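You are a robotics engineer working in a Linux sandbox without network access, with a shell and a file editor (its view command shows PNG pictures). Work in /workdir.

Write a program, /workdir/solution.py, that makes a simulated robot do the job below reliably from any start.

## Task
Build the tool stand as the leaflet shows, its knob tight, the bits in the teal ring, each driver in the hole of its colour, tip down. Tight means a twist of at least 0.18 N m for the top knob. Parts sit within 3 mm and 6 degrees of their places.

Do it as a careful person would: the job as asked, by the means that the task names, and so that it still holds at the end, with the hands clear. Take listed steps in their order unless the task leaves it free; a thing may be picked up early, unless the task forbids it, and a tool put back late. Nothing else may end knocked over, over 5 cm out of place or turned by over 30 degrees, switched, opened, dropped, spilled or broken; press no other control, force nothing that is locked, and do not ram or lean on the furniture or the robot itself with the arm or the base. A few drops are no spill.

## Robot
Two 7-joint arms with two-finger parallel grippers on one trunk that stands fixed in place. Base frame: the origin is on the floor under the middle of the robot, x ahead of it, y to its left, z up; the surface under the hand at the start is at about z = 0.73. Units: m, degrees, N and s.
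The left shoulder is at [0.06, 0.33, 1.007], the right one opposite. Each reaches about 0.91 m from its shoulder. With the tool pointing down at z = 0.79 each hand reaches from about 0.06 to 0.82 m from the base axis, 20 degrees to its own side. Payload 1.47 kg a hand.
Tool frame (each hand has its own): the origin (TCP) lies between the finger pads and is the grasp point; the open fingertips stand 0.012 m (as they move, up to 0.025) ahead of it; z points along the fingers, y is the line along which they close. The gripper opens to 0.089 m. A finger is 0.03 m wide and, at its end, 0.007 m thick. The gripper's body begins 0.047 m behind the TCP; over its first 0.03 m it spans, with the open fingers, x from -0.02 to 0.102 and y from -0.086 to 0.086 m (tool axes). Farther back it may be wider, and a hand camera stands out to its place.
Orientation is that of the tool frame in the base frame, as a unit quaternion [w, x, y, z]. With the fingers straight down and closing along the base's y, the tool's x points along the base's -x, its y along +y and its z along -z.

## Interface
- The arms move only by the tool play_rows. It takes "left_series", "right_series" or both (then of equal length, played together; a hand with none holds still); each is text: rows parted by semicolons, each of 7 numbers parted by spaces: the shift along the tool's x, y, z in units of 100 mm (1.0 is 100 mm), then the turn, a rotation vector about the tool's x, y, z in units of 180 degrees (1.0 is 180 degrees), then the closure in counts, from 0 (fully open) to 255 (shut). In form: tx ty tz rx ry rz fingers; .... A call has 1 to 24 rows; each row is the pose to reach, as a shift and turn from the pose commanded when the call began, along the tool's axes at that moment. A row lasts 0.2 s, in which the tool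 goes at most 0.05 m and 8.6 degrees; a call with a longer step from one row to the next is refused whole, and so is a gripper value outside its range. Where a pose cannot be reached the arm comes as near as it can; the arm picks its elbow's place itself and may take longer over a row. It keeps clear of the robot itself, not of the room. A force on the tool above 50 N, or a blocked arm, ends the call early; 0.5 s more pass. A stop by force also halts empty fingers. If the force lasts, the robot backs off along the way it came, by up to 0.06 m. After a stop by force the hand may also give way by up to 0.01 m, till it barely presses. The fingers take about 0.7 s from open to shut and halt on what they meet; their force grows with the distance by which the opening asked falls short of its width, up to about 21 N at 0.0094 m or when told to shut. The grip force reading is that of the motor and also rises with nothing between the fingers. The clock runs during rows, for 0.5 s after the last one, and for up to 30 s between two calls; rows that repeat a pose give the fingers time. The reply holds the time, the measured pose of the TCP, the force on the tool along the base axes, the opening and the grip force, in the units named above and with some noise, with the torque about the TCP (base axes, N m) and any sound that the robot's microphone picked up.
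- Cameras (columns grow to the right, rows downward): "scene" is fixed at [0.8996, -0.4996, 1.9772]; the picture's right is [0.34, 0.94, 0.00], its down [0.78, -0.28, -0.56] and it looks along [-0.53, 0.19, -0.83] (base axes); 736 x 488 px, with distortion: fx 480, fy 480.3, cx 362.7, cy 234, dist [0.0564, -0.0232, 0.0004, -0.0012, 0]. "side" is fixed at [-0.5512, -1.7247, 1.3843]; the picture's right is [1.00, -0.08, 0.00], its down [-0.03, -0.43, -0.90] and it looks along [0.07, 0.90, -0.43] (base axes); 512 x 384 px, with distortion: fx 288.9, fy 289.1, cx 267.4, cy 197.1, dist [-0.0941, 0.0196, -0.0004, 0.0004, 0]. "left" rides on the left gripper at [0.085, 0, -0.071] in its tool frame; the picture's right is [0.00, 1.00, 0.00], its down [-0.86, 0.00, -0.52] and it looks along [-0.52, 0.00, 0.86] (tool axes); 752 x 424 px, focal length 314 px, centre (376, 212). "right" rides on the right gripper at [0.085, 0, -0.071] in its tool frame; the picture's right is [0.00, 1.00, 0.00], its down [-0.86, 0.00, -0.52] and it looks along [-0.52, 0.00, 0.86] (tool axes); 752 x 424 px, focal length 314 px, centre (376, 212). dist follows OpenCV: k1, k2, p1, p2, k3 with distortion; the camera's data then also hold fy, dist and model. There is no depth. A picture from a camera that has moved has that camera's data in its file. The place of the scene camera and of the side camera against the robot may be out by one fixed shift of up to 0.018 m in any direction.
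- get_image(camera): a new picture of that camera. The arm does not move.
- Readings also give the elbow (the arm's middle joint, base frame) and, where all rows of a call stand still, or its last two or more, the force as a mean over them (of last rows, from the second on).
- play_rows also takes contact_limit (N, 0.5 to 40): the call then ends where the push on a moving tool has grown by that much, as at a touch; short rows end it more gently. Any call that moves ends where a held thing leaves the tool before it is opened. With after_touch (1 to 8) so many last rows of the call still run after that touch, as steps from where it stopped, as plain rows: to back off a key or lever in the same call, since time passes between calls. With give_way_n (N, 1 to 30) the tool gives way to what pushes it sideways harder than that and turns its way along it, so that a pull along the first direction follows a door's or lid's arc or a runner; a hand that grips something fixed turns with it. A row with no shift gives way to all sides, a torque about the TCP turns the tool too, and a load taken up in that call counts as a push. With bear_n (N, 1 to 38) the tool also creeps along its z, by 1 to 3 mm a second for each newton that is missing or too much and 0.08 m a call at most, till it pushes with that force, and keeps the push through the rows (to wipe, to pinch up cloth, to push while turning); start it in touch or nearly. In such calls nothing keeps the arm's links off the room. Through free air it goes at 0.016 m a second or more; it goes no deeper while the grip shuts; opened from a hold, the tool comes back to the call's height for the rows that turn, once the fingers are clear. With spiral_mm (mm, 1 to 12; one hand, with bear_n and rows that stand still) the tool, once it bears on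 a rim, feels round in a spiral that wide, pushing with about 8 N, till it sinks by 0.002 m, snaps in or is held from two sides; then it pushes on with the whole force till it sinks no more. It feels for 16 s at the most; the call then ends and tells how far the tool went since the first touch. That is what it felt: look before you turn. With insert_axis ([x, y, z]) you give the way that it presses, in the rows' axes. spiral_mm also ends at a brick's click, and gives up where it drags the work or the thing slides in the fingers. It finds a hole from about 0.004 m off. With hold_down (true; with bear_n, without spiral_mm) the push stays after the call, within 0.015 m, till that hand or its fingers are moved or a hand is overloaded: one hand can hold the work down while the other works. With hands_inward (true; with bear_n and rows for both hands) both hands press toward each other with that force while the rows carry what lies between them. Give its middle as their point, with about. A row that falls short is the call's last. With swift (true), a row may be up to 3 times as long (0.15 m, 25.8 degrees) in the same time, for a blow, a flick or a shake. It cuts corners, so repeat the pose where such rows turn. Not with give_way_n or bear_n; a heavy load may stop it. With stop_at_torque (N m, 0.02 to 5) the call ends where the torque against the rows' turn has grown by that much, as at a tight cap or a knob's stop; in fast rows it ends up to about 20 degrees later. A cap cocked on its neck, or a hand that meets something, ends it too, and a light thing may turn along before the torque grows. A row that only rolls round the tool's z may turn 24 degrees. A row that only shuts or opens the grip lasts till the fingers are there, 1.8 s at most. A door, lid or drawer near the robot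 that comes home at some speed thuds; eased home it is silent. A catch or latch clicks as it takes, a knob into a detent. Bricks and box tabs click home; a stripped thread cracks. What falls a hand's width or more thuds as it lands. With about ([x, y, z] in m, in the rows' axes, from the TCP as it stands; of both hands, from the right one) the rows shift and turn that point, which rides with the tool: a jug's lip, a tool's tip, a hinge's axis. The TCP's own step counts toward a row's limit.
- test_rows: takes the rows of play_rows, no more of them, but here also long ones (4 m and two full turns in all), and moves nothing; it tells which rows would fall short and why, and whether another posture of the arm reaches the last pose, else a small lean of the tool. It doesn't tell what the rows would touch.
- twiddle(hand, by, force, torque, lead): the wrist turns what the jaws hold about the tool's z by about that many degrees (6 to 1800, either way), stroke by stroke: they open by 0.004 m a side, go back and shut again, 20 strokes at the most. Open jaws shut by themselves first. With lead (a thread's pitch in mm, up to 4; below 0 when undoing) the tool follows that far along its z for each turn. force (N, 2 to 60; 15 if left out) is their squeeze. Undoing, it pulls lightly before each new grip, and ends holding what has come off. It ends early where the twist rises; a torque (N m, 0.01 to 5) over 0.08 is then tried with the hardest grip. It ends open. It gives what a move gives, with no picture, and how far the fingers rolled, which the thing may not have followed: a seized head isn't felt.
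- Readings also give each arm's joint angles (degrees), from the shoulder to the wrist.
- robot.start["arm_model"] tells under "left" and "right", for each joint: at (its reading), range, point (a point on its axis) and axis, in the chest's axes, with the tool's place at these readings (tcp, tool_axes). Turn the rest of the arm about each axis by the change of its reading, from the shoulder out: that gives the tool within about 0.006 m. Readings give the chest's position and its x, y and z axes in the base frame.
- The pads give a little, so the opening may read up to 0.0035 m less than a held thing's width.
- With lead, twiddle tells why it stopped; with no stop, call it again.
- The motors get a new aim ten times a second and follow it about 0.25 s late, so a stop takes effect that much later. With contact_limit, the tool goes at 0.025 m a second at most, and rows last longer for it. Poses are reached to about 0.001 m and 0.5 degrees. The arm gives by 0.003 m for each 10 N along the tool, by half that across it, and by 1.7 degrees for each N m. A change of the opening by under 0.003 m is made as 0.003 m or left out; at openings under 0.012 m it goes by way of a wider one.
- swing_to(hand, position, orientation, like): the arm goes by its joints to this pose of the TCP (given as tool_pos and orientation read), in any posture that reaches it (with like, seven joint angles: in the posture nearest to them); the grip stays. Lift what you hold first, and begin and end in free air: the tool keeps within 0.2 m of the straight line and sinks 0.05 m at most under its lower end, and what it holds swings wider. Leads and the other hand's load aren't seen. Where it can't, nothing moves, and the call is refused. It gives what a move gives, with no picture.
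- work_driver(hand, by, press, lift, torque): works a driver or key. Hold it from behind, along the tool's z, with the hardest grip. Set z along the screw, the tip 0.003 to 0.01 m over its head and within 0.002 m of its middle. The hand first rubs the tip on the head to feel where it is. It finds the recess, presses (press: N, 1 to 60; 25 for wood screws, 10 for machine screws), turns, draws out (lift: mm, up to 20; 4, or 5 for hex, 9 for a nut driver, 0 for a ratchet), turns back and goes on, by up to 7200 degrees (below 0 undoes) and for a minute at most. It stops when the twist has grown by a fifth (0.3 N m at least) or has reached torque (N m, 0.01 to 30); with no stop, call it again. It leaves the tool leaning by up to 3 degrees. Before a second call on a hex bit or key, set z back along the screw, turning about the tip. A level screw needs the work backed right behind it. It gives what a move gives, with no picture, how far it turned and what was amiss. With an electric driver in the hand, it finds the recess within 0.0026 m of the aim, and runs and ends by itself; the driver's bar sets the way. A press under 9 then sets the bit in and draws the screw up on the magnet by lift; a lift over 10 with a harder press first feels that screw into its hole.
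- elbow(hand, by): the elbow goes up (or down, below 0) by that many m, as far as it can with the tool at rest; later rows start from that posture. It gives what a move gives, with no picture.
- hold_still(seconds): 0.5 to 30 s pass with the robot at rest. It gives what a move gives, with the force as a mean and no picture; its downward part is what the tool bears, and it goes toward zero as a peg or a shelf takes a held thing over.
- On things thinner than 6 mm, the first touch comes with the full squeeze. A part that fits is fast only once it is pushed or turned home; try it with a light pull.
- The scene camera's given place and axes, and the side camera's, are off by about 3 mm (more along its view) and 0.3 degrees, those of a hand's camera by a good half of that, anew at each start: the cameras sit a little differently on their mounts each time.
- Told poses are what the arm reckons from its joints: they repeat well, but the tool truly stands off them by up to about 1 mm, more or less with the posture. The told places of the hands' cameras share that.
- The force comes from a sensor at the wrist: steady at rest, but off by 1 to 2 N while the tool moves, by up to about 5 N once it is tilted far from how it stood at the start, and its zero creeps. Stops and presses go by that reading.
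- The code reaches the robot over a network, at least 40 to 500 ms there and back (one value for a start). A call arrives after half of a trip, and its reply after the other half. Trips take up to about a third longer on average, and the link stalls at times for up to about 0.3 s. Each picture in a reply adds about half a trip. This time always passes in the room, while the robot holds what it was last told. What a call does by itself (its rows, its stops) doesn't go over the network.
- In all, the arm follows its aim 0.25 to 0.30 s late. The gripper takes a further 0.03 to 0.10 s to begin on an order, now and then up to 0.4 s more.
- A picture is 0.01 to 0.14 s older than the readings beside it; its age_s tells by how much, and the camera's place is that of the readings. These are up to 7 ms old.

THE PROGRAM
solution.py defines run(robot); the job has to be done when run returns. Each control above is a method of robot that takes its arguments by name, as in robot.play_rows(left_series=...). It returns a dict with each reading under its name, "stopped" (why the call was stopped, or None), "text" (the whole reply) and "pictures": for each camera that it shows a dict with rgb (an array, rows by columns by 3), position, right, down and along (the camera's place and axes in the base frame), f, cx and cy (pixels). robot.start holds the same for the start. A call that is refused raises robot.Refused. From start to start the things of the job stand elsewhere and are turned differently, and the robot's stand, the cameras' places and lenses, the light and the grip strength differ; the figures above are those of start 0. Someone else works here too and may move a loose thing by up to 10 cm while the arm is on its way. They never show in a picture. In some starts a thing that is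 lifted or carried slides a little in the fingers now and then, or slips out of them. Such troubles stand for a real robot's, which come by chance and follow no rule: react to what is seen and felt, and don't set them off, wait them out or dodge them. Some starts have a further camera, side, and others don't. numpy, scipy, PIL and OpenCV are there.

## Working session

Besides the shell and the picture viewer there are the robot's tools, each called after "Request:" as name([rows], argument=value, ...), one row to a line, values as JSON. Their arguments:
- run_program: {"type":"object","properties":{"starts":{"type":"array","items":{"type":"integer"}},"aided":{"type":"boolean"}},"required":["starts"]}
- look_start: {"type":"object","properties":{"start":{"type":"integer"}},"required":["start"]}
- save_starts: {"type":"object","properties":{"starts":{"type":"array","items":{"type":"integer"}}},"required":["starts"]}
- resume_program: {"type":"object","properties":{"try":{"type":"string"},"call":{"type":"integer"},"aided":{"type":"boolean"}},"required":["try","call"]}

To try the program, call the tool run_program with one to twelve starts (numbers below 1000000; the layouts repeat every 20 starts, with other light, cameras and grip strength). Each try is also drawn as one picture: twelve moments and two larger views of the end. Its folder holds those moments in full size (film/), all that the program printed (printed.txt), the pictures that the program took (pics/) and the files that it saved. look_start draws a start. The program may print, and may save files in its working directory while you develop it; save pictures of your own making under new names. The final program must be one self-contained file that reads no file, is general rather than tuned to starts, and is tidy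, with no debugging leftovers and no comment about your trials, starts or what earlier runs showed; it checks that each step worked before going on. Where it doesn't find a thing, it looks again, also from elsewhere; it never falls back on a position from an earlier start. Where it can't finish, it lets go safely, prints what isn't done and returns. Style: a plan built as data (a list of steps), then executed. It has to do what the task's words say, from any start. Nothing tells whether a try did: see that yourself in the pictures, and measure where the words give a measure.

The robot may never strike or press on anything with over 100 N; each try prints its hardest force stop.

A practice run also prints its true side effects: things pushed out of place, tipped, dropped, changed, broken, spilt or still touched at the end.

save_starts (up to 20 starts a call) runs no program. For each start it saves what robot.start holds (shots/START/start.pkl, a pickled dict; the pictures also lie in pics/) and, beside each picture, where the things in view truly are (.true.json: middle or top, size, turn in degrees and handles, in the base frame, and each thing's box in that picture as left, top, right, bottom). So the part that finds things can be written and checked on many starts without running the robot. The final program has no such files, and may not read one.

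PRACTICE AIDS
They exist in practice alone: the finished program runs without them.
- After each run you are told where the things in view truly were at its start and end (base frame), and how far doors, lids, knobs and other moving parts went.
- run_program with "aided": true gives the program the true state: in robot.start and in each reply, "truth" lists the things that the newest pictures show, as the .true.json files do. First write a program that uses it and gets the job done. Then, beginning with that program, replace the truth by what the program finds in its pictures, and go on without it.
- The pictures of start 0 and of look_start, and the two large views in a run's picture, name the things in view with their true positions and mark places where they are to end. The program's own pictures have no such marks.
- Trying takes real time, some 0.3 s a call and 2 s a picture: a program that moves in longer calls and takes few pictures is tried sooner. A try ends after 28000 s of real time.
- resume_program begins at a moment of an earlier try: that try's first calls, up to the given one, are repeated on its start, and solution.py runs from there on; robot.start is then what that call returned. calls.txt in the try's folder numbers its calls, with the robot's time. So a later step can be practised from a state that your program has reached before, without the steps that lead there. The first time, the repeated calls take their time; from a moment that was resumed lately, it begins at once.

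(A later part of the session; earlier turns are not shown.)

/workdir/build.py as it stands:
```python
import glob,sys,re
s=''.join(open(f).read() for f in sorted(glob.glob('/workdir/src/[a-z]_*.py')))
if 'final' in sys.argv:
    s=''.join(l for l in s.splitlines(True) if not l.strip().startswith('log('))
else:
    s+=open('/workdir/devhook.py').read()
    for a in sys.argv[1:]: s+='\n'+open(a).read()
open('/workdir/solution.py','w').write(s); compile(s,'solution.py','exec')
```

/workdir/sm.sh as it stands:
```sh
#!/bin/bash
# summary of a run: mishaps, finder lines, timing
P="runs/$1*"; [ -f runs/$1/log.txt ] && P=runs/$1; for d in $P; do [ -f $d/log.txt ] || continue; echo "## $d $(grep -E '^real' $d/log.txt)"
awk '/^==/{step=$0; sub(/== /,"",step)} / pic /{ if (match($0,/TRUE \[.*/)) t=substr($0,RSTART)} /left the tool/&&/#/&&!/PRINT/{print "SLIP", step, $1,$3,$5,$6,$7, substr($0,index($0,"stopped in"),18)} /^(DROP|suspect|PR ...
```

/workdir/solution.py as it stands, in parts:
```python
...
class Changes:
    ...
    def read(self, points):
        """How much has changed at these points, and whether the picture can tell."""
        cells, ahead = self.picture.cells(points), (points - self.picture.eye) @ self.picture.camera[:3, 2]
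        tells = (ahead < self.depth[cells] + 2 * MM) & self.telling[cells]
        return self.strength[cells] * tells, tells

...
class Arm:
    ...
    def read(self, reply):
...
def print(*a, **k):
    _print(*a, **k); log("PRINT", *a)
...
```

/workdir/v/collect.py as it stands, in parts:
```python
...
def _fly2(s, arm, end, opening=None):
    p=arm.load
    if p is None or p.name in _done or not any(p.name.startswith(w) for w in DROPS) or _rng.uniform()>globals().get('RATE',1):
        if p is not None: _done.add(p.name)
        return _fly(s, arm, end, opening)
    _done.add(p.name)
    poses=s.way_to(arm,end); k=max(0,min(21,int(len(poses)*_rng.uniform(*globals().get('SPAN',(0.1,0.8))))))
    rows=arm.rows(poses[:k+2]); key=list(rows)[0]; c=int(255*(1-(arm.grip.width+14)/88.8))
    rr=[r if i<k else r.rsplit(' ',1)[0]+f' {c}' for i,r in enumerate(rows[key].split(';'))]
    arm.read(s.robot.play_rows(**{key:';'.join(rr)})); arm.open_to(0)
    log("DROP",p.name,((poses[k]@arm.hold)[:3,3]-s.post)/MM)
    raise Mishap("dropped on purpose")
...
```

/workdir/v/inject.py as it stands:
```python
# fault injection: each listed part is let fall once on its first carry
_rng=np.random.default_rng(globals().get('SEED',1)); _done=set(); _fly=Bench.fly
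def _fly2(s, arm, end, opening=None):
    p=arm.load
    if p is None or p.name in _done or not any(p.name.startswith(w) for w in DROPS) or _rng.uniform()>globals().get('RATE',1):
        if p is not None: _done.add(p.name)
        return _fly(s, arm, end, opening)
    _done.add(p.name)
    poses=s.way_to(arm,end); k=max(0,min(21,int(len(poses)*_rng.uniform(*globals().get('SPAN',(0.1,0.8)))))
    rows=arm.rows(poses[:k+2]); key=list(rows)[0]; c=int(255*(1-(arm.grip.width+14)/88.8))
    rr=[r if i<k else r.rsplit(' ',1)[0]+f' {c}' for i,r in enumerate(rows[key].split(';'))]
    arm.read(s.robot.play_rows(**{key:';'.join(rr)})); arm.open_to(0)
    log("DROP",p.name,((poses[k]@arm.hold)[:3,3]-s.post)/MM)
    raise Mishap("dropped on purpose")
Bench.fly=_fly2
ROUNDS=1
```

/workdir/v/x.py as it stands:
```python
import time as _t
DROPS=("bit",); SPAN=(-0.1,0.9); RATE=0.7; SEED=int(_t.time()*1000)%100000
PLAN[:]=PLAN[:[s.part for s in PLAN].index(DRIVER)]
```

Request:
run_program(starts=[41,42,43,44,47,51], aided=true)

```text
start 41: the program crashed; ended at 0 s after 0 calls; force stops 0; side effects: none; picture: runs/027_start41/film.png
truly, at the start (base frame, m): well disc middle [0.349, 0.34, 0.744], turned -117.0 degrees; spacer tube middle [0.358, 0.012, 0.745], turned 55.0 degrees; colour disc middle [0.536, 0.297, 0.741], turned -100.0 degrees; bit ring middle [0.341, -0.132, 0.741], turned 103.0 degrees; precision driver middle [0.564, -0.077, 0.795], turned -90.0 degrees; precision driver middle [0.526, -0.113, 0.795], turned -90.0 degrees; precision driver middle [0.564, -0.149, 0.795], turned -90.0 degrees; precision driver middle [0.526, -0.041, 0.795], turned -90.0 degrees; precision driver middle [0.526, -0.149, 0.795], turned -90.0 degrees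; precision driver middle [0.564, -0.113, 0.795], turned -90.0 degrees; precision driver middle [0.526, -0.077, 0.795], turned -90.0 degrees; precision driver middle [0.564, -0.041, 0.795], turned -90.0 degrees; spare bit middle [0.448, -0.032, 0.748], turned -90.0 degrees; spare bit middle [0.448, -0.057, 0.748], turned -90.0 degrees; spare bit middle [0.448, -0.082, 0.748], turned -90.0 degrees; spare bit middle [0.448, -0.107, 0.748], turned -90.0 degrees
truly, at the end (base frame, m): well disc middle [0.349, 0.34, 0.744], turned -117.0 degrees; spacer tube middle [0.358, 0.012, 0.745], turned 55.0 degrees; colour disc middle [0.536, 0.297, 0.741], turned -100.0 degrees; bit ring middle [0.341, -0.132, 0.741], turned 103.0 degrees; precision driver middle [0.564, -0.077, 0.795], turned -90.0 degrees; precision driver middle [0.526, -0.113, 0.795], turned -90.0 degrees; precision driver middle [0.564, -0.149, 0.795], turned -90.0 degrees; precision driver middle [0.526, -0.041, 0.795], turned -90.0 degrees; precision driver middle [0.526, -0.149, 0.795], turned -90.0 degrees; precision driver middle [0.564, -0.113, 0.795], turned -90.0 degrees; precision driver middle [0.526, -0.077, 0.795], turned -90.0 degrees; precision driver middle [0.564, -0.041, 0.795], turned -90.0 degrees; spare bit middle [0.448, -0.032, 0.748], turned -90.0 degrees; spare bit middle [0.448, -0.057, 0.748], turned -90.0 degrees; spare bit middle [0.448, -0.082, 0.748], turned -90.0 degrees; spare bit middle [0.448, -0.107, 0.748], turned -90.0 degrees
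Traceback (most recent call last):
  File "solution.py", line 2604
    poses=s.way_to(arm,end); k=max(0,min(21,int(len(poses)*_rng.uniform(*globals().get('SPAN',(0.1,0.8)))))
                                  ^
SyntaxError: '(' was never closed

start 42: the program crashed; ended at 0 s after 0 calls; force stops 0; side effects: none; picture: runs/027_start42/film.png
truly, at the start (base frame, m): well disc middle [0.384, 0.147, 0.744], turned 127.0 degrees; spacer tube middle [0.444, -0.12, 0.745], turned -10.0 degrees; colour disc middle [0.59, 0.169, 0.741], turned -78.0 degrees; bit ring middle [0.403, -0.257, 0.741], turned -132.0 degrees; precision driver middle [0.614, -0.227, 0.795], turned -90.0 degrees; precision driver middle [0.576, -0.263, 0.795], turned -90.0 degrees; precision driver middle [0.614, -0.299, 0.795], turned -90.0 degrees; precision driver middle [0.576, -0.191, 0.795], turned -90.0 degrees; precision driver middle [0.576, -0.299, 0.795], turned -90.0 degrees; precision driver middle [0.614, -0.263, 0.795], turned -90.0 degrees; precision driver middle [0.576, -0.227, 0.795], turned -90.0 degrees; precision driver middle [0.614, -0.191, 0.795], turned -90.0 degrees; spare bit middle [0.498, -0.182, 0.748], turned -90.0 degrees; spare bit middle [0.498, -0.207, 0.748], turned -90.0 degrees; spare bit middle [0.498, -0.232, 0.748], turned -90.0 degrees; spare bit middle [0.498, -0.257, 0.748], turned -90.0 degrees
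truly, at the end (base frame, m): well disc middle [0.384, 0.147, 0.744], turned 127.0 degrees; spacer tube middle [0.444, -0.12, 0.745], turned -10.0 degrees; colour disc middle [0.59, 0.169, 0.741], turned -78.0 degrees; bit ring middle [0.403, -0.257, 0.741], turned -132.0 degrees; precision driver middle [0.614, -0.227, 0.795], turned -90.0 degrees; precision driver middle [0.576, -0.263, 0.795], turned -90.0 degrees; precision driver middle [0.614, -0.299, 0.795], turned -90.0 degrees; precision driver middle [0.576, -0.191, 0.795], turned -90.0 degrees; precision driver middle [0.576, -0.299, 0.795], turned -90.0 degrees; precision driver middle [0.614, -0.263, 0.795], turned -90.0 degrees; precision driver middle [0.576, -0.227, 0.795], turned -90.0 degrees; precision driver middle [0.614, -0.191, 0.795], turned -90.0 degrees; spare bit middle [0.498, -0.182, 0.748], turned -90.0 degrees; spare bit middle [0.498, -0.207, 0.748], turned -90.0 degrees; spare bit middle [0.498, -0.232, 0.748], turned -90.0 degrees; spare bit middle [0.498, -0.257, 0.748], turned -90.0 degrees
Traceback (most recent call last):
  File "solution.py", line 2604
    poses=s.way_to(arm,end); k=max(0,min(21,int(len(poses)*_rng.uniform(*globals().get('SPAN',(0.1,0.8)))))
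                                  ^
SyntaxError: '(' was never closed

start 43: the program crashed; ended at 0 s after 0 calls; force stops 0; side effects: none; picture: runs/027_start43/film.png
truly, at the start (base frame, m): well disc middle [0.39, 0.244, 0.744], turned -102.0 degrees; spacer tube middle [0.451, -0.092, 0.745], turned -169.0 degrees; colour disc middle [0.568, 0.242, 0.741], turned -75.0 degrees; bit ring middle [0.364, -0.117, 0.741], turned 76.0 degrees; precision driver middle [0.614, -0.177, 0.795], turned -90.0 degrees; precision driver middle [0.576, -0.213, 0.795], turned -90.0 degrees; precision driver middle [0.614, -0.249, 0.795], turned -90.0 degrees; precision driver middle [0.576, -0.141, 0.795], turned -90.0 degrees; precision driver middle [0.576, -0.249, 0.795], turned -90.0 degrees; precision driver middle [0.614, -0.213, 0.795], turned -90.0 degrees; precision driver middle [0.576, -0.177, 0.795], turned -90.0 degrees; precision driver middle [0.614, -0.141, 0.795], turned -90.0 degrees; spare bit middle [0.498, -0.132, 0.748], turned -90.0 degrees; spare bit middle [0.498, -0.157, 0.748], turned -90.0 degrees; spare bit middle [0.498, -0.182, 0.748], turned -90.0 degrees; spare bit middle [0.498, -0.207, 0.748], turned -90.0 degrees
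truly, at the end (base frame, m): well disc middle [0.39, 0.244, 0.744], turned -102.0 degrees; spacer tube middle [0.451, -0.092, 0.745], turned -169.0 degrees; colour disc middle [0.568, 0.242, 0.741], turned -75.0 degrees; bit ring middle [0.364, -0.117, 0.741], turned 76.0 degrees; precision driver middle [0.614, -0.177, 0.795], turned -90.0 degrees; precision driver middle [0.576, -0.213, 0.795], turned -90.0 degrees; precision driver middle [0.614, -0.249, 0.795], turned -90.0 degrees; precision driver middle [0.576, -0.141, 0.795], turned -90.0 degrees; precision driver middle [0.576, -0.249, 0.795], turned -90.0 degrees; precision driver middle [0.614, -0.213, 0.795], turned -90.0 degrees; precision driver middle [0.576, -0.177, 0.795], turned -90.0 degrees; precision driver middle [0.614, -0.141, 0.795], turned -90.0 degrees; spare bit middle [0.498, -0.132, 0.748], turned -90.0 degrees; spare bit middle [0.498, -0.157, 0.748], turned -90.0 degrees; spare bit middle [0.498, -0.182, 0.748], turned -90.0 degrees; spare bit middle [0.498, -0.207, 0.748], turned -90.0 degrees
Traceback (most recent call last):
  File "solution.py", line 2604
    poses=s.way_to(arm,end); k=max(0,min(21,int(len(poses)*_rng.uniform(*globals().get('SPAN',(0.1,0.8)))))
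                                  ^
SyntaxError: '(' was never closed

start 44: the program crashed; ended at 0 s after 0 calls; force stops 0; side effects: none; picture: runs/027_start44/film.png
truly, at the start (base frame, m): well disc middle [0.364, 0.019, 0.744], turned 27.0 degrees; spacer tube middle [0.572, 0.093, 0.745], turned 133.0 degrees; colour disc middle [0.5, 0.207, 0.741], turned -94.0 degrees; bit ring middle [0.372, -0.145, 0.741], turned -68.0 degrees; precision driver middle [0.614, -0.227, 0.795], turned -90.0 degrees; precision driver middle [0.576, -0.263, 0.795], turned -90.0 degrees; precision driver middle [0.614, -0.299, 0.795], turned -90.0 degrees; precision driver middle [0.576, -0.191, 0.795], turned -90.0 degrees; precision driver middle [0.576, -0.299, 0.795], turned -90.0 degrees; precision driver middle [0.614, -0.263, 0.795], turned -90.0 degrees; precision driver middle [0.576, -0.227, 0.795], turned -90.0 degrees; precision driver middle [0.614, -0.191, 0.795], turned -90.0 degrees; spare bit middle [0.498, -0.182, 0.748], turned -90.0 degrees; spare bit middle [0.498, -0.207, 0.748], turned -90.0 degrees; spare bit middle [0.498, -0.232, 0.748], turned -90.0 degrees; spare bit middle [0.498, -0.257, 0.748], turned -90.0 degrees
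truly, at the end (base frame, m): well disc middle [0.364, 0.019, 0.744], turned 27.0 degrees; spacer tube middle [0.572, 0.093, 0.745], turned 133.0 degrees; colour disc middle [0.5, 0.207, 0.741], turned -94.0 degrees; bit ring middle [0.372, -0.145, 0.741], turned -68.0 degrees; precision driver middle [0.614, -0.227, 0.795], turned -90.0 degrees; precision driver middle [0.576, -0.263, 0.795], turned -90.0 degrees; precision driver middle [0.614, -0.299, 0.795], turned -90.0 degrees; precision driver middle [0.576, -0.191, 0.795], turned -90.0 degrees; precision driver middle [0.576, -0.299, 0.795], turned -90.0 degrees; precision driver middle [0.614, -0.263, 0.795], turned -90.0 degrees; precision driver middle [0.576, -0.227, 0.795], turned -90.0 degrees; precision driver middle [0.614, -0.191, 0.795], turned -90.0 degrees; spare bit middle [0.498, -0.182, 0.748], turned -90.0 degrees; spare bit middle [0.498, -0.207, 0.748], turned -90.0 degrees; spare bit middle [0.498, -0.232, 0.748], turned -90.0 degrees; spare bit middle [0.498, -0.257, 0.748], turned -90.0 degrees
Traceback (most recent call last):
  File "solution.py", line 2604
    poses=s.way_to(arm,end); k=max(0,min(21,int(len(poses)*_rng.uniform(*globals().get('SPAN',(0.1,0.8)))))
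                                  ^
SyntaxError: '(' was never closed

start 47: the program crashed; ended at 0 s after 0 calls; force stops 0; side effects: none; picture: runs/027_start47/film.png
truly, at the start (base frame, m): well disc middle [0.493, 0.115, 0.744], turned -174.0 degrees; spacer tube middle [0.497, 0.265, 0.745], turned 112.0 degrees; colour disc middle [0.679, 0.131, 0.741], turned 177.0 degrees; bit ring middle [0.456, -0.207, 0.741], turned -36.0 degrees; precision driver middle [0.664, -0.227, 0.795], turned -90.0 degrees; precision driver middle [0.626, -0.263, 0.795], turned -90.0 degrees; precision driver middle [0.664, -0.299, 0.795], turned -90.0 degrees; precision driver middle [0.626, -0.191, 0.795], turned -90.0 degrees; precision driver middle [0.626, -0.299, 0.795], turned -90.0 degrees; precision driver middle [0.664, -0.263, 0.795], turned -90.0 degrees; precision driver middle [0.626, -0.227, 0.795], turned -90.0 degrees; precision driver middle [0.664, -0.191, 0.795], turned -90.0 degrees; spare bit middle [0.548, -0.182, 0.748], turned -90.0 degrees; spare bit middle [0.548, -0.207, 0.748], turned -90.0 degrees; spare bit middle [0.548, -0.232, 0.748], turned -90.0 degrees; spare bit middle [0.548, -0.257, 0.748], turned -90.0 degrees
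truly, at the end (base frame, m): well disc middle [0.493, 0.115, 0.744], turned -174.0 degrees; spacer tube middle [0.497, 0.265, 0.745], turned 112.0 degrees; colour disc middle [0.679, 0.131, 0.741], turned 177.0 degrees; bit ring middle [0.456, -0.207, 0.741], turned -36.0 degrees; precision driver middle [0.664, -0.227, 0.795], turned -90.0 degrees; precision driver middle [0.626, -0.263, 0.795], turned -90.0 degrees; precision driver middle [0.664, -0.299, 0.795], turned -90.0 degrees; precision driver middle [0.626, -0.191, 0.795], turned -90.0 degrees; precision driver middle [0.626, -0.299, 0.795], turned -90.0 degrees; precision driver middle [0.664, -0.263, 0.795], turned -90.0 degrees; precision driver middle [0.626, -0.227, 0.795], turned -90.0 degrees; precision driver middle [0.664, -0.191, 0.795], turned -90.0 degrees; spare bit middle [0.548, -0.182, 0.748], turned -90.0 degrees; spare bit middle [0.548, -0.207, 0.748], turned -90.0 degrees; spare bit middle [0.548, -0.232, 0.748], turned -90.0 degrees; spare bit middle [0.548, -0.257, 0.748], turned -90.0 degrees
Traceback (most recent call last):
  File "solution.py", line 2604
    poses=s.way_to(arm,end); k=max(0,min(21,int(len(poses)*_rng.uniform(*globals().get('SPAN',(0.1,0.8)))))
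                                  ^
SyntaxError: '(' was never closed

start 51: the program crashed; ended at 0 s after 0 calls; force stops 0; side effects: none; picture: runs/027_start51/film.png
truly, at the start (base frame, m): well disc middle [0.293, 0.269, 0.744], turned -112.0 degrees; spacer tube middle [0.289, 0.052, 0.745], turned -2.0 degrees; colour disc middle [0.5, 0.271, 0.741], turned -107.0 degrees; bit ring middle [0.326, -0.038, 0.741], turned -20.0 degrees; precision driver middle [0.514, -0.077, 0.795], turned -90.0 degrees; precision driver middle [0.476, -0.113, 0.795], turned -90.0 degrees; precision driver middle [0.514, -0.149, 0.795], turned -90.0 degrees; precision driver middle [0.476, -0.041, 0.795], turned -90.0 degrees; precision driver middle [0.476, -0.149, 0.795], turned -90.0 degrees; precision driver middle [0.514, -0.113, 0.795], turned -90.0 degrees; precision driver middle [0.476, -0.077, 0.795], turned -90.0 degrees; precision driver middle [0.514, -0.041, 0.795], turned -90.0 degrees; spare bit middle [0.398, -0.032, 0.748], turned -90.0 degrees; spare bit middle [0.398, -0.057, 0.748], turned -90.0 degrees; spare bit middle [0.398, -0.082, 0.748], turned -90.0 degrees; spare bit middle [0.398, -0.107, 0.748], turned -90.0 degrees
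truly, at the end (base frame, m): well disc middle [0.293, 0.269, 0.744], turned -112.0 degrees; spacer tube middle [0.289, 0.052, 0.745], turned -2.0 degrees; colour disc middle [0.5, 0.271, 0.741], turned -107.0 degrees; bit ring middle [0.326, -0.038, 0.741], turned -20.0 degrees; precision driver middle [0.514, -0.077, 0.795], turned -90.0 degrees; precision driver middle [0.476, -0.113, 0.795], turned -90.0 degrees; precision driver middle [0.514, -0.149, 0.795], turned -90.0 degrees; precision driver middle [0.476, -0.041, 0.795], turned -90.0 degrees; precision driver middle [0.476, -0.149, 0.795], turned -90.0 degrees; precision driver middle [0.514, -0.113, 0.795], turned -90.0 degrees; precision driver middle [0.476, -0.077, 0.795], turned -90.0 degrees; precision driver middle [0.514, -0.041, 0.795], turned -90.0 degrees; spare bit middle [0.398, -0.032, 0.748], turned -90.0 degrees; spare bit middle [0.398, -0.057, 0.748], turned -90.0 degrees; spare bit middle [0.398, -0.082, 0.748], turned -90.0 degrees; spare bit middle [0.398, -0.107, 0.748], turned -90.0 degrees
Traceback (most recent call last):
  File "solution.py", line 2604
    poses=s.way_to(arm,end); k=max(0,min(21,int(len(poses)*_rng.uniform(*globals().get('SPAN',(0.1,0.8)))))
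                                  ^
SyntaxError: '(' was never closed
```

```bash
cd /workdir && python3 - <<'E'
s=open('v/inject.py').read()
s=s.replace("(0.1,0.8)))))\n","(0.1,0.8))))))\n")
open('v/inject.py','w').write(s)
s=open('sm.sh').read()
s=s.replace("/^(DROP|suspect|PRINT|spiral|twist)/","/^(DROP|suspect|PRINT|spiral|stand moved)/").replace('s=s" "$3"/"$4','s=s" "$3')
open('sm.sh','w').write(s)
E
cat > v/names.py <<'E'
# crude undefined-name check
import ast,builtins,sys
t=ast.parse(open('/workdir/solution.py').read()); D=set(dir(builtins))
for n in ast.walk(t):
    if isinstance(n,(ast.FunctionDef,ast.ClassDef)): D.add(n.name)
    elif isinstance(n,ast.Name) and not isinstance(n.ctx,ast.Load): D.add(n.id)
    elif isinstance(n,ast.arg): D.add(n.arg)
    elif isinstance(n,ast.alias): D.add((n.asname or n.name).split('.')[0])
    elif isinstance(n,ast.ExceptHandler): D.add(n.name)
U={n.id for n in ast.walk(t) if isinstance(n,ast.Name) and isinstance(n.ctx,ast.Load)}|{n.attr for n in ast.walk(t) if isinstance(n,ast.Attribute)}
print('undefined',{n.id for n in ast.walk(t) if isinstance(n,ast.Name)}-D)
print('unused',{n.name for n in ast.walk(t) if isinstance(n,(ast.FunctionDef,ast.ClassDef))}-U-{'__init__','run','__getattr__'})
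E
python3 build.py v/x.py v/inject.py && python3 v/names.py && cd /tmp && python3 -c "
import runpy; g=runpy.run_path('/workdir/solution.py'); print([s.text for s in g['PLAN']][-3:])"
```

```text
undefined {'STATE'}
unused set()
['put bit 2 in the teal ring', 'put bit 1 in the teal ring', 'see that the bits stand in the teal ring']
```

Request:
run_program(starts=[41,42,43,44,47,51], aided=true)

```text
start 41: the program ran to its end; ended at 2590 s after 977 calls; force stops 0; side effects: none; picture: runs/028_start41/film.png
truly, at the start (base frame, m): well disc middle [0.349, 0.34, 0.744], turned -117.0 degrees; spacer tube middle [0.358, 0.012, 0.745], turned 55.0 degrees; colour disc middle [0.536, 0.297, 0.741], turned -100.0 degrees; bit ring middle [0.341, -0.132, 0.741], turned 103.0 degrees; precision driver middle [0.564, -0.077, 0.795], turned -90.0 degrees; precision driver middle [0.526, -0.113, 0.795], turned -90.0 degrees; precision driver middle [0.564, -0.149, 0.795], turned -90.0 degrees; precision driver middle [0.526, -0.041, 0.795], turned -90.0 degrees; precision driver middle [0.526, -0.149, 0.795], turned -90.0 degrees; precision driver middle [0.564, -0.113, 0.795], turned -90.0 degrees; precision driver middle [0.526, -0.077, 0.795], turned -90.0 degrees; precision driver middle [0.564, -0.041, 0.795], turned -90.0 degrees; spare bit middle [0.448, -0.032, 0.748], turned -90.0 degrees; spare bit middle [0.448, -0.057, 0.748], turned -90.0 degrees; spare bit middle [0.448, -0.082, 0.748], turned -90.0 degrees; spare bit middle [0.448, -0.107, 0.748], turned -90.0 degrees
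truly, at the end (base frame, m): well disc middle [0.492, 0.111, 0.762], turned -89.0 degrees; spacer tube middle [0.492, 0.111, 0.791], turned 136.0 degrees; colour disc middle [0.492, 0.111, 0.817], turned -89.0 degrees; bit ring middle [0.492, 0.111, 0.839], turned -91.0 degrees; precision driver middle [0.564, -0.077, 0.795], turned -90.0 degrees; precision driver middle [0.526, -0.113, 0.795], turned -90.0 degrees; precision driver middle [0.564, -0.149, 0.795], turned -90.0 degrees; precision driver middle [0.526, -0.041, 0.795], turned -90.0 degrees; precision driver middle [0.526, -0.149, 0.795], turned -90.0 degrees; precision driver middle [0.564, -0.113, 0.795], turned -90.0 degrees; precision driver middle [0.526, -0.077, 0.795], turned -90.0 degrees; precision driver middle [0.564, -0.041, 0.795], turned -90.0 degrees; spare bit middle [0.508, 0.137, 0.846], turned 8.0 degrees; spare bit middle [0.525, 0.11, 0.846], turned 169.0 degrees; spare bit middle [0.479, 0.138, 0.846], turned -65.0 degrees; spare bit middle [0.462, 0.111, 0.846], turned 71.0 degrees
put bit 6 in the teal ring: dropped on purpose
put bit 6 in the teal ring: the fingers met something on their way to the bit 6
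put bit 6 in the teal ring: the fingers missed the bit 6
put bit 4 in the teal ring: dropped on purpose
put bit 3 in the teal ring: dropped on purpose
put bit 2 in the teal ring: dropped on purpose
put bit 2 in the teal ring: the fingers missed the bit 2
put bit 1 in the teal ring: dropped on purpose

start 42: the program ran to its end; ended at 1643 s after 639 calls; force stops 0; side effects: none; picture: runs/028_start42/film.png
truly, at the start (base frame, m): well disc middle [0.384, 0.147, 0.744], turned 127.0 degrees; spacer tube middle [0.444, -0.12, 0.745], turned -10.0 degrees; colour disc middle [0.59, 0.169, 0.741], turned -78.0 degrees; bit ring middle [0.403, -0.257, 0.741], turned -132.0 degrees; precision driver middle [0.614, -0.227, 0.795], turned -90.0 degrees; precision driver middle [0.576, -0.263, 0.795], turned -90.0 degrees; precision driver middle [0.614, -0.299, 0.795], turned -90.0 degrees; precision driver middle [0.576, -0.191, 0.795], turned -90.0 degrees; precision driver middle [0.576, -0.299, 0.795], turned -90.0 degrees; precision driver middle [0.614, -0.263, 0.795], turned -90.0 degrees; precision driver middle [0.576, -0.227, 0.795], turned -90.0 degrees; precision driver middle [0.614, -0.191, 0.795], turned -90.0 degrees; spare bit middle [0.498, -0.182, 0.748], turned -90.0 degrees; spare bit middle [0.498, -0.207, 0.748], turned -90.0 degrees; spare bit middle [0.498, -0.232, 0.748], turned -90.0 degrees; spare bit middle [0.498, -0.257, 0.748], turned -90.0 degrees
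truly, at the end (base frame, m): well disc middle [0.54, -0.04, 0.762], turned -89.0 degrees; spacer tube middle [0.538, -0.042, 0.791], turned -100.0 degrees; colour disc middle [0.54, -0.041, 0.817], turned -89.0 degrees; bit ring middle [0.54, -0.04, 0.839], turned -89.0 degrees; precision driver middle [0.614, -0.227, 0.795], turned -90.0 degrees; precision driver middle [0.576, -0.263, 0.795], turned -90.0 degrees; precision driver middle [0.614, -0.299, 0.795], turned -90.0 degrees; precision driver middle [0.576, -0.191, 0.795], turned -90.0 degrees; precision driver middle [0.576, -0.299, 0.795], turned -90.0 degrees; precision driver middle [0.614, -0.263, 0.795], turned -90.0 degrees; precision driver middle [0.576, -0.227, 0.795], turned -90.0 degrees; precision driver middle [0.614, -0.191, 0.795], turned -90.0 degrees; spare bit middle [0.571, -0.039, 0.846], turned -69.0 degrees; spare bit middle [0.524, -0.014, 0.846], turned -69.0 degrees; spare bit middle [0.556, -0.066, 0.846], turned 169.0 degrees; spare bit middle [0.509, -0.04, 0.846], turned -165.0 degrees
put bit 6 in the teal ring: dropped on purpose
put bit 5 in the teal ring: dropped on purpose
put bit 3 in the teal ring: dropped on purpose
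put bit 2 in the teal ring: dropped on purpose
put bit 1 in the teal ring: dropped on purpose

start 43: the program ran to its end; ended at 1281 s after 536 calls; force stops 0; side effects: none; picture: runs/028_start43/film.png
truly, at the start (base frame, m): well disc middle [0.39, 0.244, 0.744], turned -102.0 degrees; spacer tube middle [0.451, -0.092, 0.745], turned -169.0 degrees; colour disc middle [0.568, 0.242, 0.741], turned -75.0 degrees; bit ring middle [0.364, -0.117, 0.741], turned 76.0 degrees; precision driver middle [0.614, -0.177, 0.795], turned -90.0 degrees; precision driver middle [0.576, -0.213, 0.795], turned -90.0 degrees; precision driver middle [0.614, -0.249, 0.795], turned -90.0 degrees; precision driver middle [0.576, -0.141, 0.795], turned -90.0 degrees; precision driver middle [0.576, -0.249, 0.795], turned -90.0 degrees; precision driver middle [0.614, -0.213, 0.795], turned -90.0 degrees; precision driver middle [0.576, -0.177, 0.795], turned -90.0 degrees; precision driver middle [0.614, -0.141, 0.795], turned -90.0 degrees; spare bit middle [0.498, -0.132, 0.748], turned -90.0 degrees; spare bit middle [0.498, -0.157, 0.748], turned -90.0 degrees; spare bit middle [0.498, -0.182, 0.748], turned -90.0 degrees; spare bit middle [0.498, -0.207, 0.748], turned -90.0 degrees
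truly, at the end (base frame, m): well disc middle [0.536, 0.007, 0.762], turned -94.0 degrees; spacer tube middle [0.536, 0.008, 0.791], turned 97.0 degrees; colour disc middle [0.536, 0.007, 0.817], turned -94.0 degrees; bit ring middle [0.536, 0.007, 0.839], turned -94.0 degrees; precision driver middle [0.614, -0.177, 0.795], turned -90.0 degrees; precision driver middle [0.576, -0.213, 0.795], turned -90.0 degrees; precision driver middle [0.614, -0.249, 0.795], turned -90.0 degrees; precision driver middle [0.576, -0.141, 0.795], turned -90.0 degrees; precision driver middle [0.576, -0.249, 0.795], turned -90.0 degrees; precision driver middle [0.614, -0.213, 0.795], turned -90.0 degrees; precision driver middle [0.576, -0.177, 0.795], turned -90.0 degrees; precision driver middle [0.614, -0.141, 0.795], turned -90.0 degrees; spare bit middle [0.567, 0.005, 0.846], turned -10.0 degrees; spare bit middle [0.523, 0.034, 0.846], turned -80.0 degrees; spare bit middle [0.55, -0.023, 0.846], turned 70.0 degrees; spare bit middle [0.505, 0.009, 0.846], turned -14.0 degrees
put bit 6 in the teal ring: dropped on purpose
put bit 5 in the teal ring: dropped on purpose
put bit 3 in the teal ring: dropped on purpose

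start 44: the program ran to its end; ended at 2672 s after 1014 calls; force stops 0; side effects: none; picture: runs/028_start44/film.png
truly, at the start (base frame, m): well disc middle [0.364, 0.019, 0.744], turned 27.0 degrees; spacer tube middle [0.572, 0.093, 0.745], turned 133.0 degrees; colour disc middle [0.5, 0.207, 0.741], turned -94.0 degrees; bit ring middle [0.372, -0.145, 0.741], turned -68.0 degrees; precision driver middle [0.614, -0.227, 0.795], turned -90.0 degrees; precision driver middle [0.576, -0.263, 0.795], turned -90.0 degrees; precision driver middle [0.614, -0.299, 0.795], turned -90.0 degrees; precision driver middle [0.576, -0.191, 0.795], turned -90.0 degrees; precision driver middle [0.576, -0.299, 0.795], turned -90.0 degrees; precision driver middle [0.614, -0.263, 0.795], turned -90.0 degrees; precision driver middle [0.576, -0.227, 0.795], turned -90.0 degrees; precision driver middle [0.614, -0.191, 0.795], turned -90.0 degrees; spare bit middle [0.498, -0.182, 0.748], turned -90.0 degrees; spare bit middle [0.498, -0.207, 0.748], turned -90.0 degrees; spare bit middle [0.498, -0.232, 0.748], turned -90.0 degrees; spare bit middle [0.498, -0.257, 0.748], turned -90.0 degrees
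truly, at the end (base frame, m): well disc middle [0.538, -0.038, 0.762], turned -89.0 degrees; colour disc middle [0.539, -0.038, 0.817], turned -89.0 degrees; bit ring middle [0.538, -0.038, 0.839], turned -89.0 degrees; precision driver middle [0.614, -0.227, 0.795], turned -90.0 degrees; precision driver middle [0.576, -0.263, 0.795], turned -90.0 degrees; precision driver middle [0.614, -0.299, 0.795], turned -90.0 degrees; precision driver middle [0.576, -0.191, 0.795], turned -90.0 degrees; precision driver middle [0.576, -0.299, 0.795], turned -90.0 degrees; precision driver middle [0.614, -0.263, 0.795], turned -90.0 degrees; precision driver middle [0.576, -0.227, 0.795], turned -90.0 degrees; precision driver middle [0.614, -0.191, 0.795], turned -90.0 degrees; spare bit middle [0.554, -0.01, 0.846], turned -15.0 degrees; spare bit middle [0.57, -0.037, 0.846], turned -144.0 degrees; spare bit middle [0.522, -0.009, 0.846], turned -42.0 degrees; spare bit middle [0.555, -0.064, 0.846], turned 74.0 degrees; spare bit middle [0.508, -0.038, 0.846], turned -9.0 degrees
put bit 6 in the teal ring: dropped on purpose
put bit 6 in the teal ring: the fingers missed the bit 6
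put bit 5 in the teal ring: the bit 5 slipped out of the fingers
put bit 5 in the teal ring: dropped on purpose
put bit 5 in the teal ring: the right arm stopped on its way: stopped in row 16 (right hand): the held thing left the tool; the commanded pose is now the measured one
put bit 5 in the teal ring: the fingers missed the bit 5
put bit 4 in the teal ring: dropped on purpose
put bit 4 in the teal ring: the bit 4 is nowhere to be seen
put bit 4 in the teal ring: the right arm stopped on its way: stopped in row 4 (right hand): the held thing left the tool; the commanded pose is now the measured one
put bit 1 in the teal ring: dropped on purpose

start 47: the program ran to its end; ended at 2445 s after 928 calls; force stops 0; side effects: none; picture: runs/028_start47/film.png
truly, at the start (base frame, m): well disc middle [0.493, 0.115, 0.744], turned -174.0 degrees; spacer tube middle [0.497, 0.265, 0.745], turned 112.0 degrees; colour disc middle [0.679, 0.131, 0.741], turned 177.0 degrees; bit ring middle [0.456, -0.207, 0.741], turned -36.0 degrees; precision driver middle [0.664, -0.227, 0.795], turned -90.0 degrees; precision driver middle [0.626, -0.263, 0.795], turned -90.0 degrees; precision driver middle [0.664, -0.299, 0.795], turned -90.0 degrees; precision driver middle [0.626, -0.191, 0.795], turned -90.0 degrees; precision driver middle [0.626, -0.299, 0.795], turned -90.0 degrees; precision driver middle [0.664, -0.263, 0.795], turned -90.0 degrees; precision driver middle [0.626, -0.227, 0.795], turned -90.0 degrees; precision driver middle [0.664, -0.191, 0.795], turned -90.0 degrees; spare bit middle [0.548, -0.182, 0.748], turned -90.0 degrees; spare bit middle [0.548, -0.207, 0.748], turned -90.0 degrees; spare bit middle [0.548, -0.232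, 0.748], turned -90.0 degrees; spare bit middle [0.548, -0.257, 0.748], turned -90.0 degrees
truly, at the end (base frame, m): well disc middle [0.589, -0.04, 0.762], turned -90.0 degrees; colour disc middle [0.59, -0.04, 0.817], turned -90.0 degrees; bit ring middle [0.59, -0.04, 0.839], turned -90.0 degrees; precision driver middle [0.664, -0.227, 0.795], turned -90.0 degrees; precision driver middle [0.626, -0.263, 0.795], turned -90.0 degrees; precision driver middle [0.664, -0.299, 0.795], turned -90.0 degrees; precision driver middle [0.626, -0.191, 0.795], turned -90.0 degrees; precision driver middle [0.626, -0.299, 0.795], turned -90.0 degrees; precision driver middle [0.664, -0.263, 0.795], turned -90.0 degrees; precision driver middle [0.626, -0.227, 0.795], turned -90.0 degrees; precision driver middle [0.664, -0.191, 0.795], turned -90.0 degrees; spare bit middle [0.621, -0.04, 0.846], turned -63.0 degrees; spare bit middle [0.575, -0.013, 0.846], turned -73.0 degrees; spare bit middle [0.606, -0.067, 0.846], turned 86.0 degrees; spare bit middle [0.559, -0.04, 0.846], turned -24.0 degrees; spare bit middle [0.575, -0.067, 0.846], turned 76.0 degrees
put the well disc on the post: the left arm stopped on its way: stopped in row 5 (left hand): the held thing left the tool; the commanded pose is now the measured one
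put the teal ring on the post: the right arm stopped on its way: stopped in row 1 (right hand): the held thing left the tool; the commanded pose is now the measured one
screw the knob tight: the knob slipped out of the fingers
put bit 6 in the teal ring: the bit 6 slipped out of the fingers
put bit 6 in the teal ring: dropped on purpose
put bit 5 in the teal ring: dropped on purpose
put bit 5 in the teal ring: the bit 5 slipped out of the fingers
put bit 4 in the teal ring: dropped on purpose
put bit 4 in the teal ring: the bit 4 is nowhere to be seen
put bit 3 in the teal ring: dropped on purpose
put bit 2 in the teal ring: dropped on purpose
put bit 1 in the teal ring: dropped on purpose

start 51: the program ran to its end; ended at 2062 s after 812 calls; force stops 0; side effects: none; picture: runs/028_start51/film.png
truly, at the start (base frame, m): well disc middle [0.293, 0.269, 0.744], turned -112.0 degrees; spacer tube middle [0.289, 0.052, 0.745], turned -2.0 degrees; colour disc middle [0.5, 0.271, 0.741], turned -107.0 degrees; bit ring middle [0.326, -0.038, 0.741], turned -20.0 degrees; precision driver middle [0.514, -0.077, 0.795], turned -90.0 degrees; precision driver middle [0.476, -0.113, 0.795], turned -90.0 degrees; precision driver middle [0.514, -0.149, 0.795], turned -90.0 degrees; precision driver middle [0.476, -0.041, 0.795], turned -90.0 degrees; precision driver middle [0.476, -0.149, 0.795], turned -90.0 degrees; precision driver middle [0.514, -0.113, 0.795], turned -90.0 degrees; precision driver middle [0.476, -0.077, 0.795], turned -90.0 degrees; precision driver middle [0.514, -0.041, 0.795], turned -90.0 degrees; spare bit middle [0.398, -0.032, 0.748], turned -90.0 degrees; spare bit middle [0.398, -0.057, 0.748], turned -90.0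 degrees; spare bit middle [0.398, -0.082, 0.748], turned -90.0 degrees; spare bit middle [0.398, -0.107, 0.748], turned -90.0 degrees
truly, at the end (base frame, m): well disc middle [0.44, 0.111, 0.762], turned -90.0 degrees; colour disc middle [0.44, 0.11, 0.817], turned -89.0 degrees; bit ring middle [0.44, 0.11, 0.839], turned -89.0 degrees; precision driver middle [0.514, -0.077, 0.795], turned -90.0 degrees; precision driver middle [0.476, -0.113, 0.795], turned -90.0 degrees; precision driver middle [0.514, -0.149, 0.795], turned -90.0 degrees; precision driver middle [0.476, -0.041, 0.795], turned -90.0 degrees; precision driver middle [0.476, -0.149, 0.795], turned -90.0 degrees; precision driver middle [0.514, -0.113, 0.795], turned -90.0 degrees; precision driver middle [0.476, -0.077, 0.795], turned -90.0 degrees; precision driver middle [0.514, -0.041, 0.795], turned -90.0 degrees; spare bit middle [0.455, 0.137, 0.846], turned -132.0 degrees; spare bit middle [0.471, 0.111, 0.846], turned -168.0 degrees; spare bit middle [0.424, 0.137, 0.846], turned -143.0 degrees; spare bit middle [0.456, 0.083, 0.846], turned 135.0 degrees; spare bit middle [0.409, 0.11, 0.846], turned -168.0 degrees
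put bit 6 in the teal ring: dropped on purpose
put bit 5 in the teal ring: dropped on purpose
put bit 4 in the teal ring: dropped on purpose
put bit 4 in the teal ring: the fingers missed the bit 4
put bit 3 in the teal ring: dropped on purpose
put bit 2 in the teal ring: dropped on purpose
put bit 1 in the teal ring: dropped on purpose
```

```bash
cd /workdir && ls && wc -l src/*.py && cat sm.sh && cat lg.sh && ./sm.sh 028_start43 | head -80
```

```text
ML3.npy
build.py
cal1.py
cal2.py
dev.py
devhook.py
fl.sh
lg.sh
lib0.py
mont.py
o1
o2
pics
runs
shots
sm.sh
solution.py
src
start0
t1.py
t_cal.py
t_cal2.py
t_det.py
tools.py
v
x1.py
x2.py
x3.py
   231 src/a_geometry.py
   279 src/b_parts.py
   280 src/c_vision.py
   218 src/d_rods.py
   152 src/e_arm.py
   619 src/f_bench.py
   498 src/g_skills.py
   211 src/h_plan.py
  2488 total
#!/bin/bash
# summary of a run: mishaps, finder lines, timing
P="runs/$1*"; [ -f runs/$1/log.txt ] && P=runs/$1; for d in $P; do [ -f $d/log.txt ] || continue; echo "## $d $(grep -E '^real' $d/log.txt)"
awk '/^==/{step=$0; sub(/== /,"",step)} / pic /{ if (match($0,/TRUE \[.*/)) t=substr($0,RSTART)} /left the tool/&&/#/&&!/PRINT/{print "SLIP", step, $1,$3,$5,$6,$7, substr($0,index($0,"stopped in"),18)} /^(DROP|suspect|PRINT|spiral|stand moved)/{print} /^found/{print $0, t; t=""} /Error|Traceback/{print} /^INSPECT/{i=1;s="";next} i&&/^    (bit|driver)/{s=s" "$3} END{print "INSPECT" s}' $d/log.txt | sed 's/np.float64//g; s/PRINT [^:]*:/!!/; s/  */ /g; s/; the commanded.*//; s/stopped on its way.*/slip/' | cut -c1-${W:-150}; done
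#!/bin/bash
# lg.sh RUN START from to : compact log
awk -v a="$2" -v b="$3" '$0~a{p=1} p{print} p&&b!=""&&$0~b{exit}' runs/$1/log.txt | sed 's/np.float64//g; s/ F\[/ F[/; s/stopped in //; s/(right hand)//; s/(left hand)//' | cut -c1-${W:-150}
## runs/028_start43 real 1593 cpu 296
spiral [-1.1 0.9 -0.1] [-0.14 -0.1 -0.02]
DROP bit 6 [ -42.13 -143.45 41.37]
!! dropped on purpose
suspect 0.88 [571. 353. 729.] [ 0.93 -0.37 0.03]
found 3.1 (array([ 498.95, -134.39, 746.37]), array([ 0.15, -0.03, 0.99])) TRUE [0.5, -0.134, 0.748] tilt 11 yaw -75.0
found -14.0 (array([582.85, 338.63, 732.1 ]), array([-0.42, -0.91, 0. ])) TRUE [0.5, -0.134, 0.748] tilt 11 yaw -75.0
suspect 0.58 [577. 347. 732.] [ 0.63 -0.73 0.29]
found -14.0 (array([569.89, 335.84, 732.1 ]), array([-1. , -0.09, 0. ])) TRUE [0.5, -0.134, 0.748] tilt 11 yaw -75.0
suspect 0.59 [534. -0. 864.] [-0.64 0.77 -0. ]
found -9.8 (array([530.68, -3.04, 849.63]), array([0., 0., 1.])) TRUE [0.5, -0.134, 0.748] tilt 11 yaw -75.0
suspect 0.52 [526. -49. 745.] [-0.97 0.26 -0.02]
found -6.1 (array([539.54, -56.51, 732.1 ]), array([ 0.94, -0.34, 0. ])) TRUE [0.5, -0.134, 0.748] tilt 11 yaw -75.0
DROP bit 5 [ -7.68 -88.53 87.74]
!! dropped on purpose
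suspect 2.48 [531. -78. 730.] [0.42 0.91 0.02]
found 7.1 (array([528.89, -87.86, 744. ]), array([0., 0., 1.])) TRUE [0.531, -0.086, 0.744] tilt 0 yaw -146.0
DROP bit 3 [ 6.94 -73.41 93.72]
!! dropped on purpose
suspect 2.71 [543. -71. 742.] [0.12 0.1 0.99]
found 4.6 (array([544.48, -71.33, 744. ]), array([0., 0., 1.])) TRUE [0.546, -0.069, 0.744] tilt 0 yaw 37.0
suspect 2.22 [546. -61. 730.] [0.3 0.95 0. ]
found 0.0 (array([ 485.89, -200.63, 742.61]), array([0.17, 0.98, 0. ])) TRUE [0.546, -0.069, 0.744] tilt 0 yaw 37.0
found 0.6 (array([544.85, -69.6 , 744. ]), array([0., 0., 1.])) TRUE [0.546, -0.069, 0.744] tilt 0 yaw 37.0
suspect 1.77 [542. -71. 733.] [0.71 0.12 0.7 ]
found 11.0 (array([544.3 , -70.83, 744. ]), array([0., 0., 1.])) TRUE [0.546, -0.069, 0.744] tilt 0 yaw 37.0
spiral [-4.5 3.8 11. ] [0.14 0.12 0.08]
spiral [0.3 0.7 2.1] [-0.04 0.09 -0.01]
INSPECT 13 17 0 7 10 10
```

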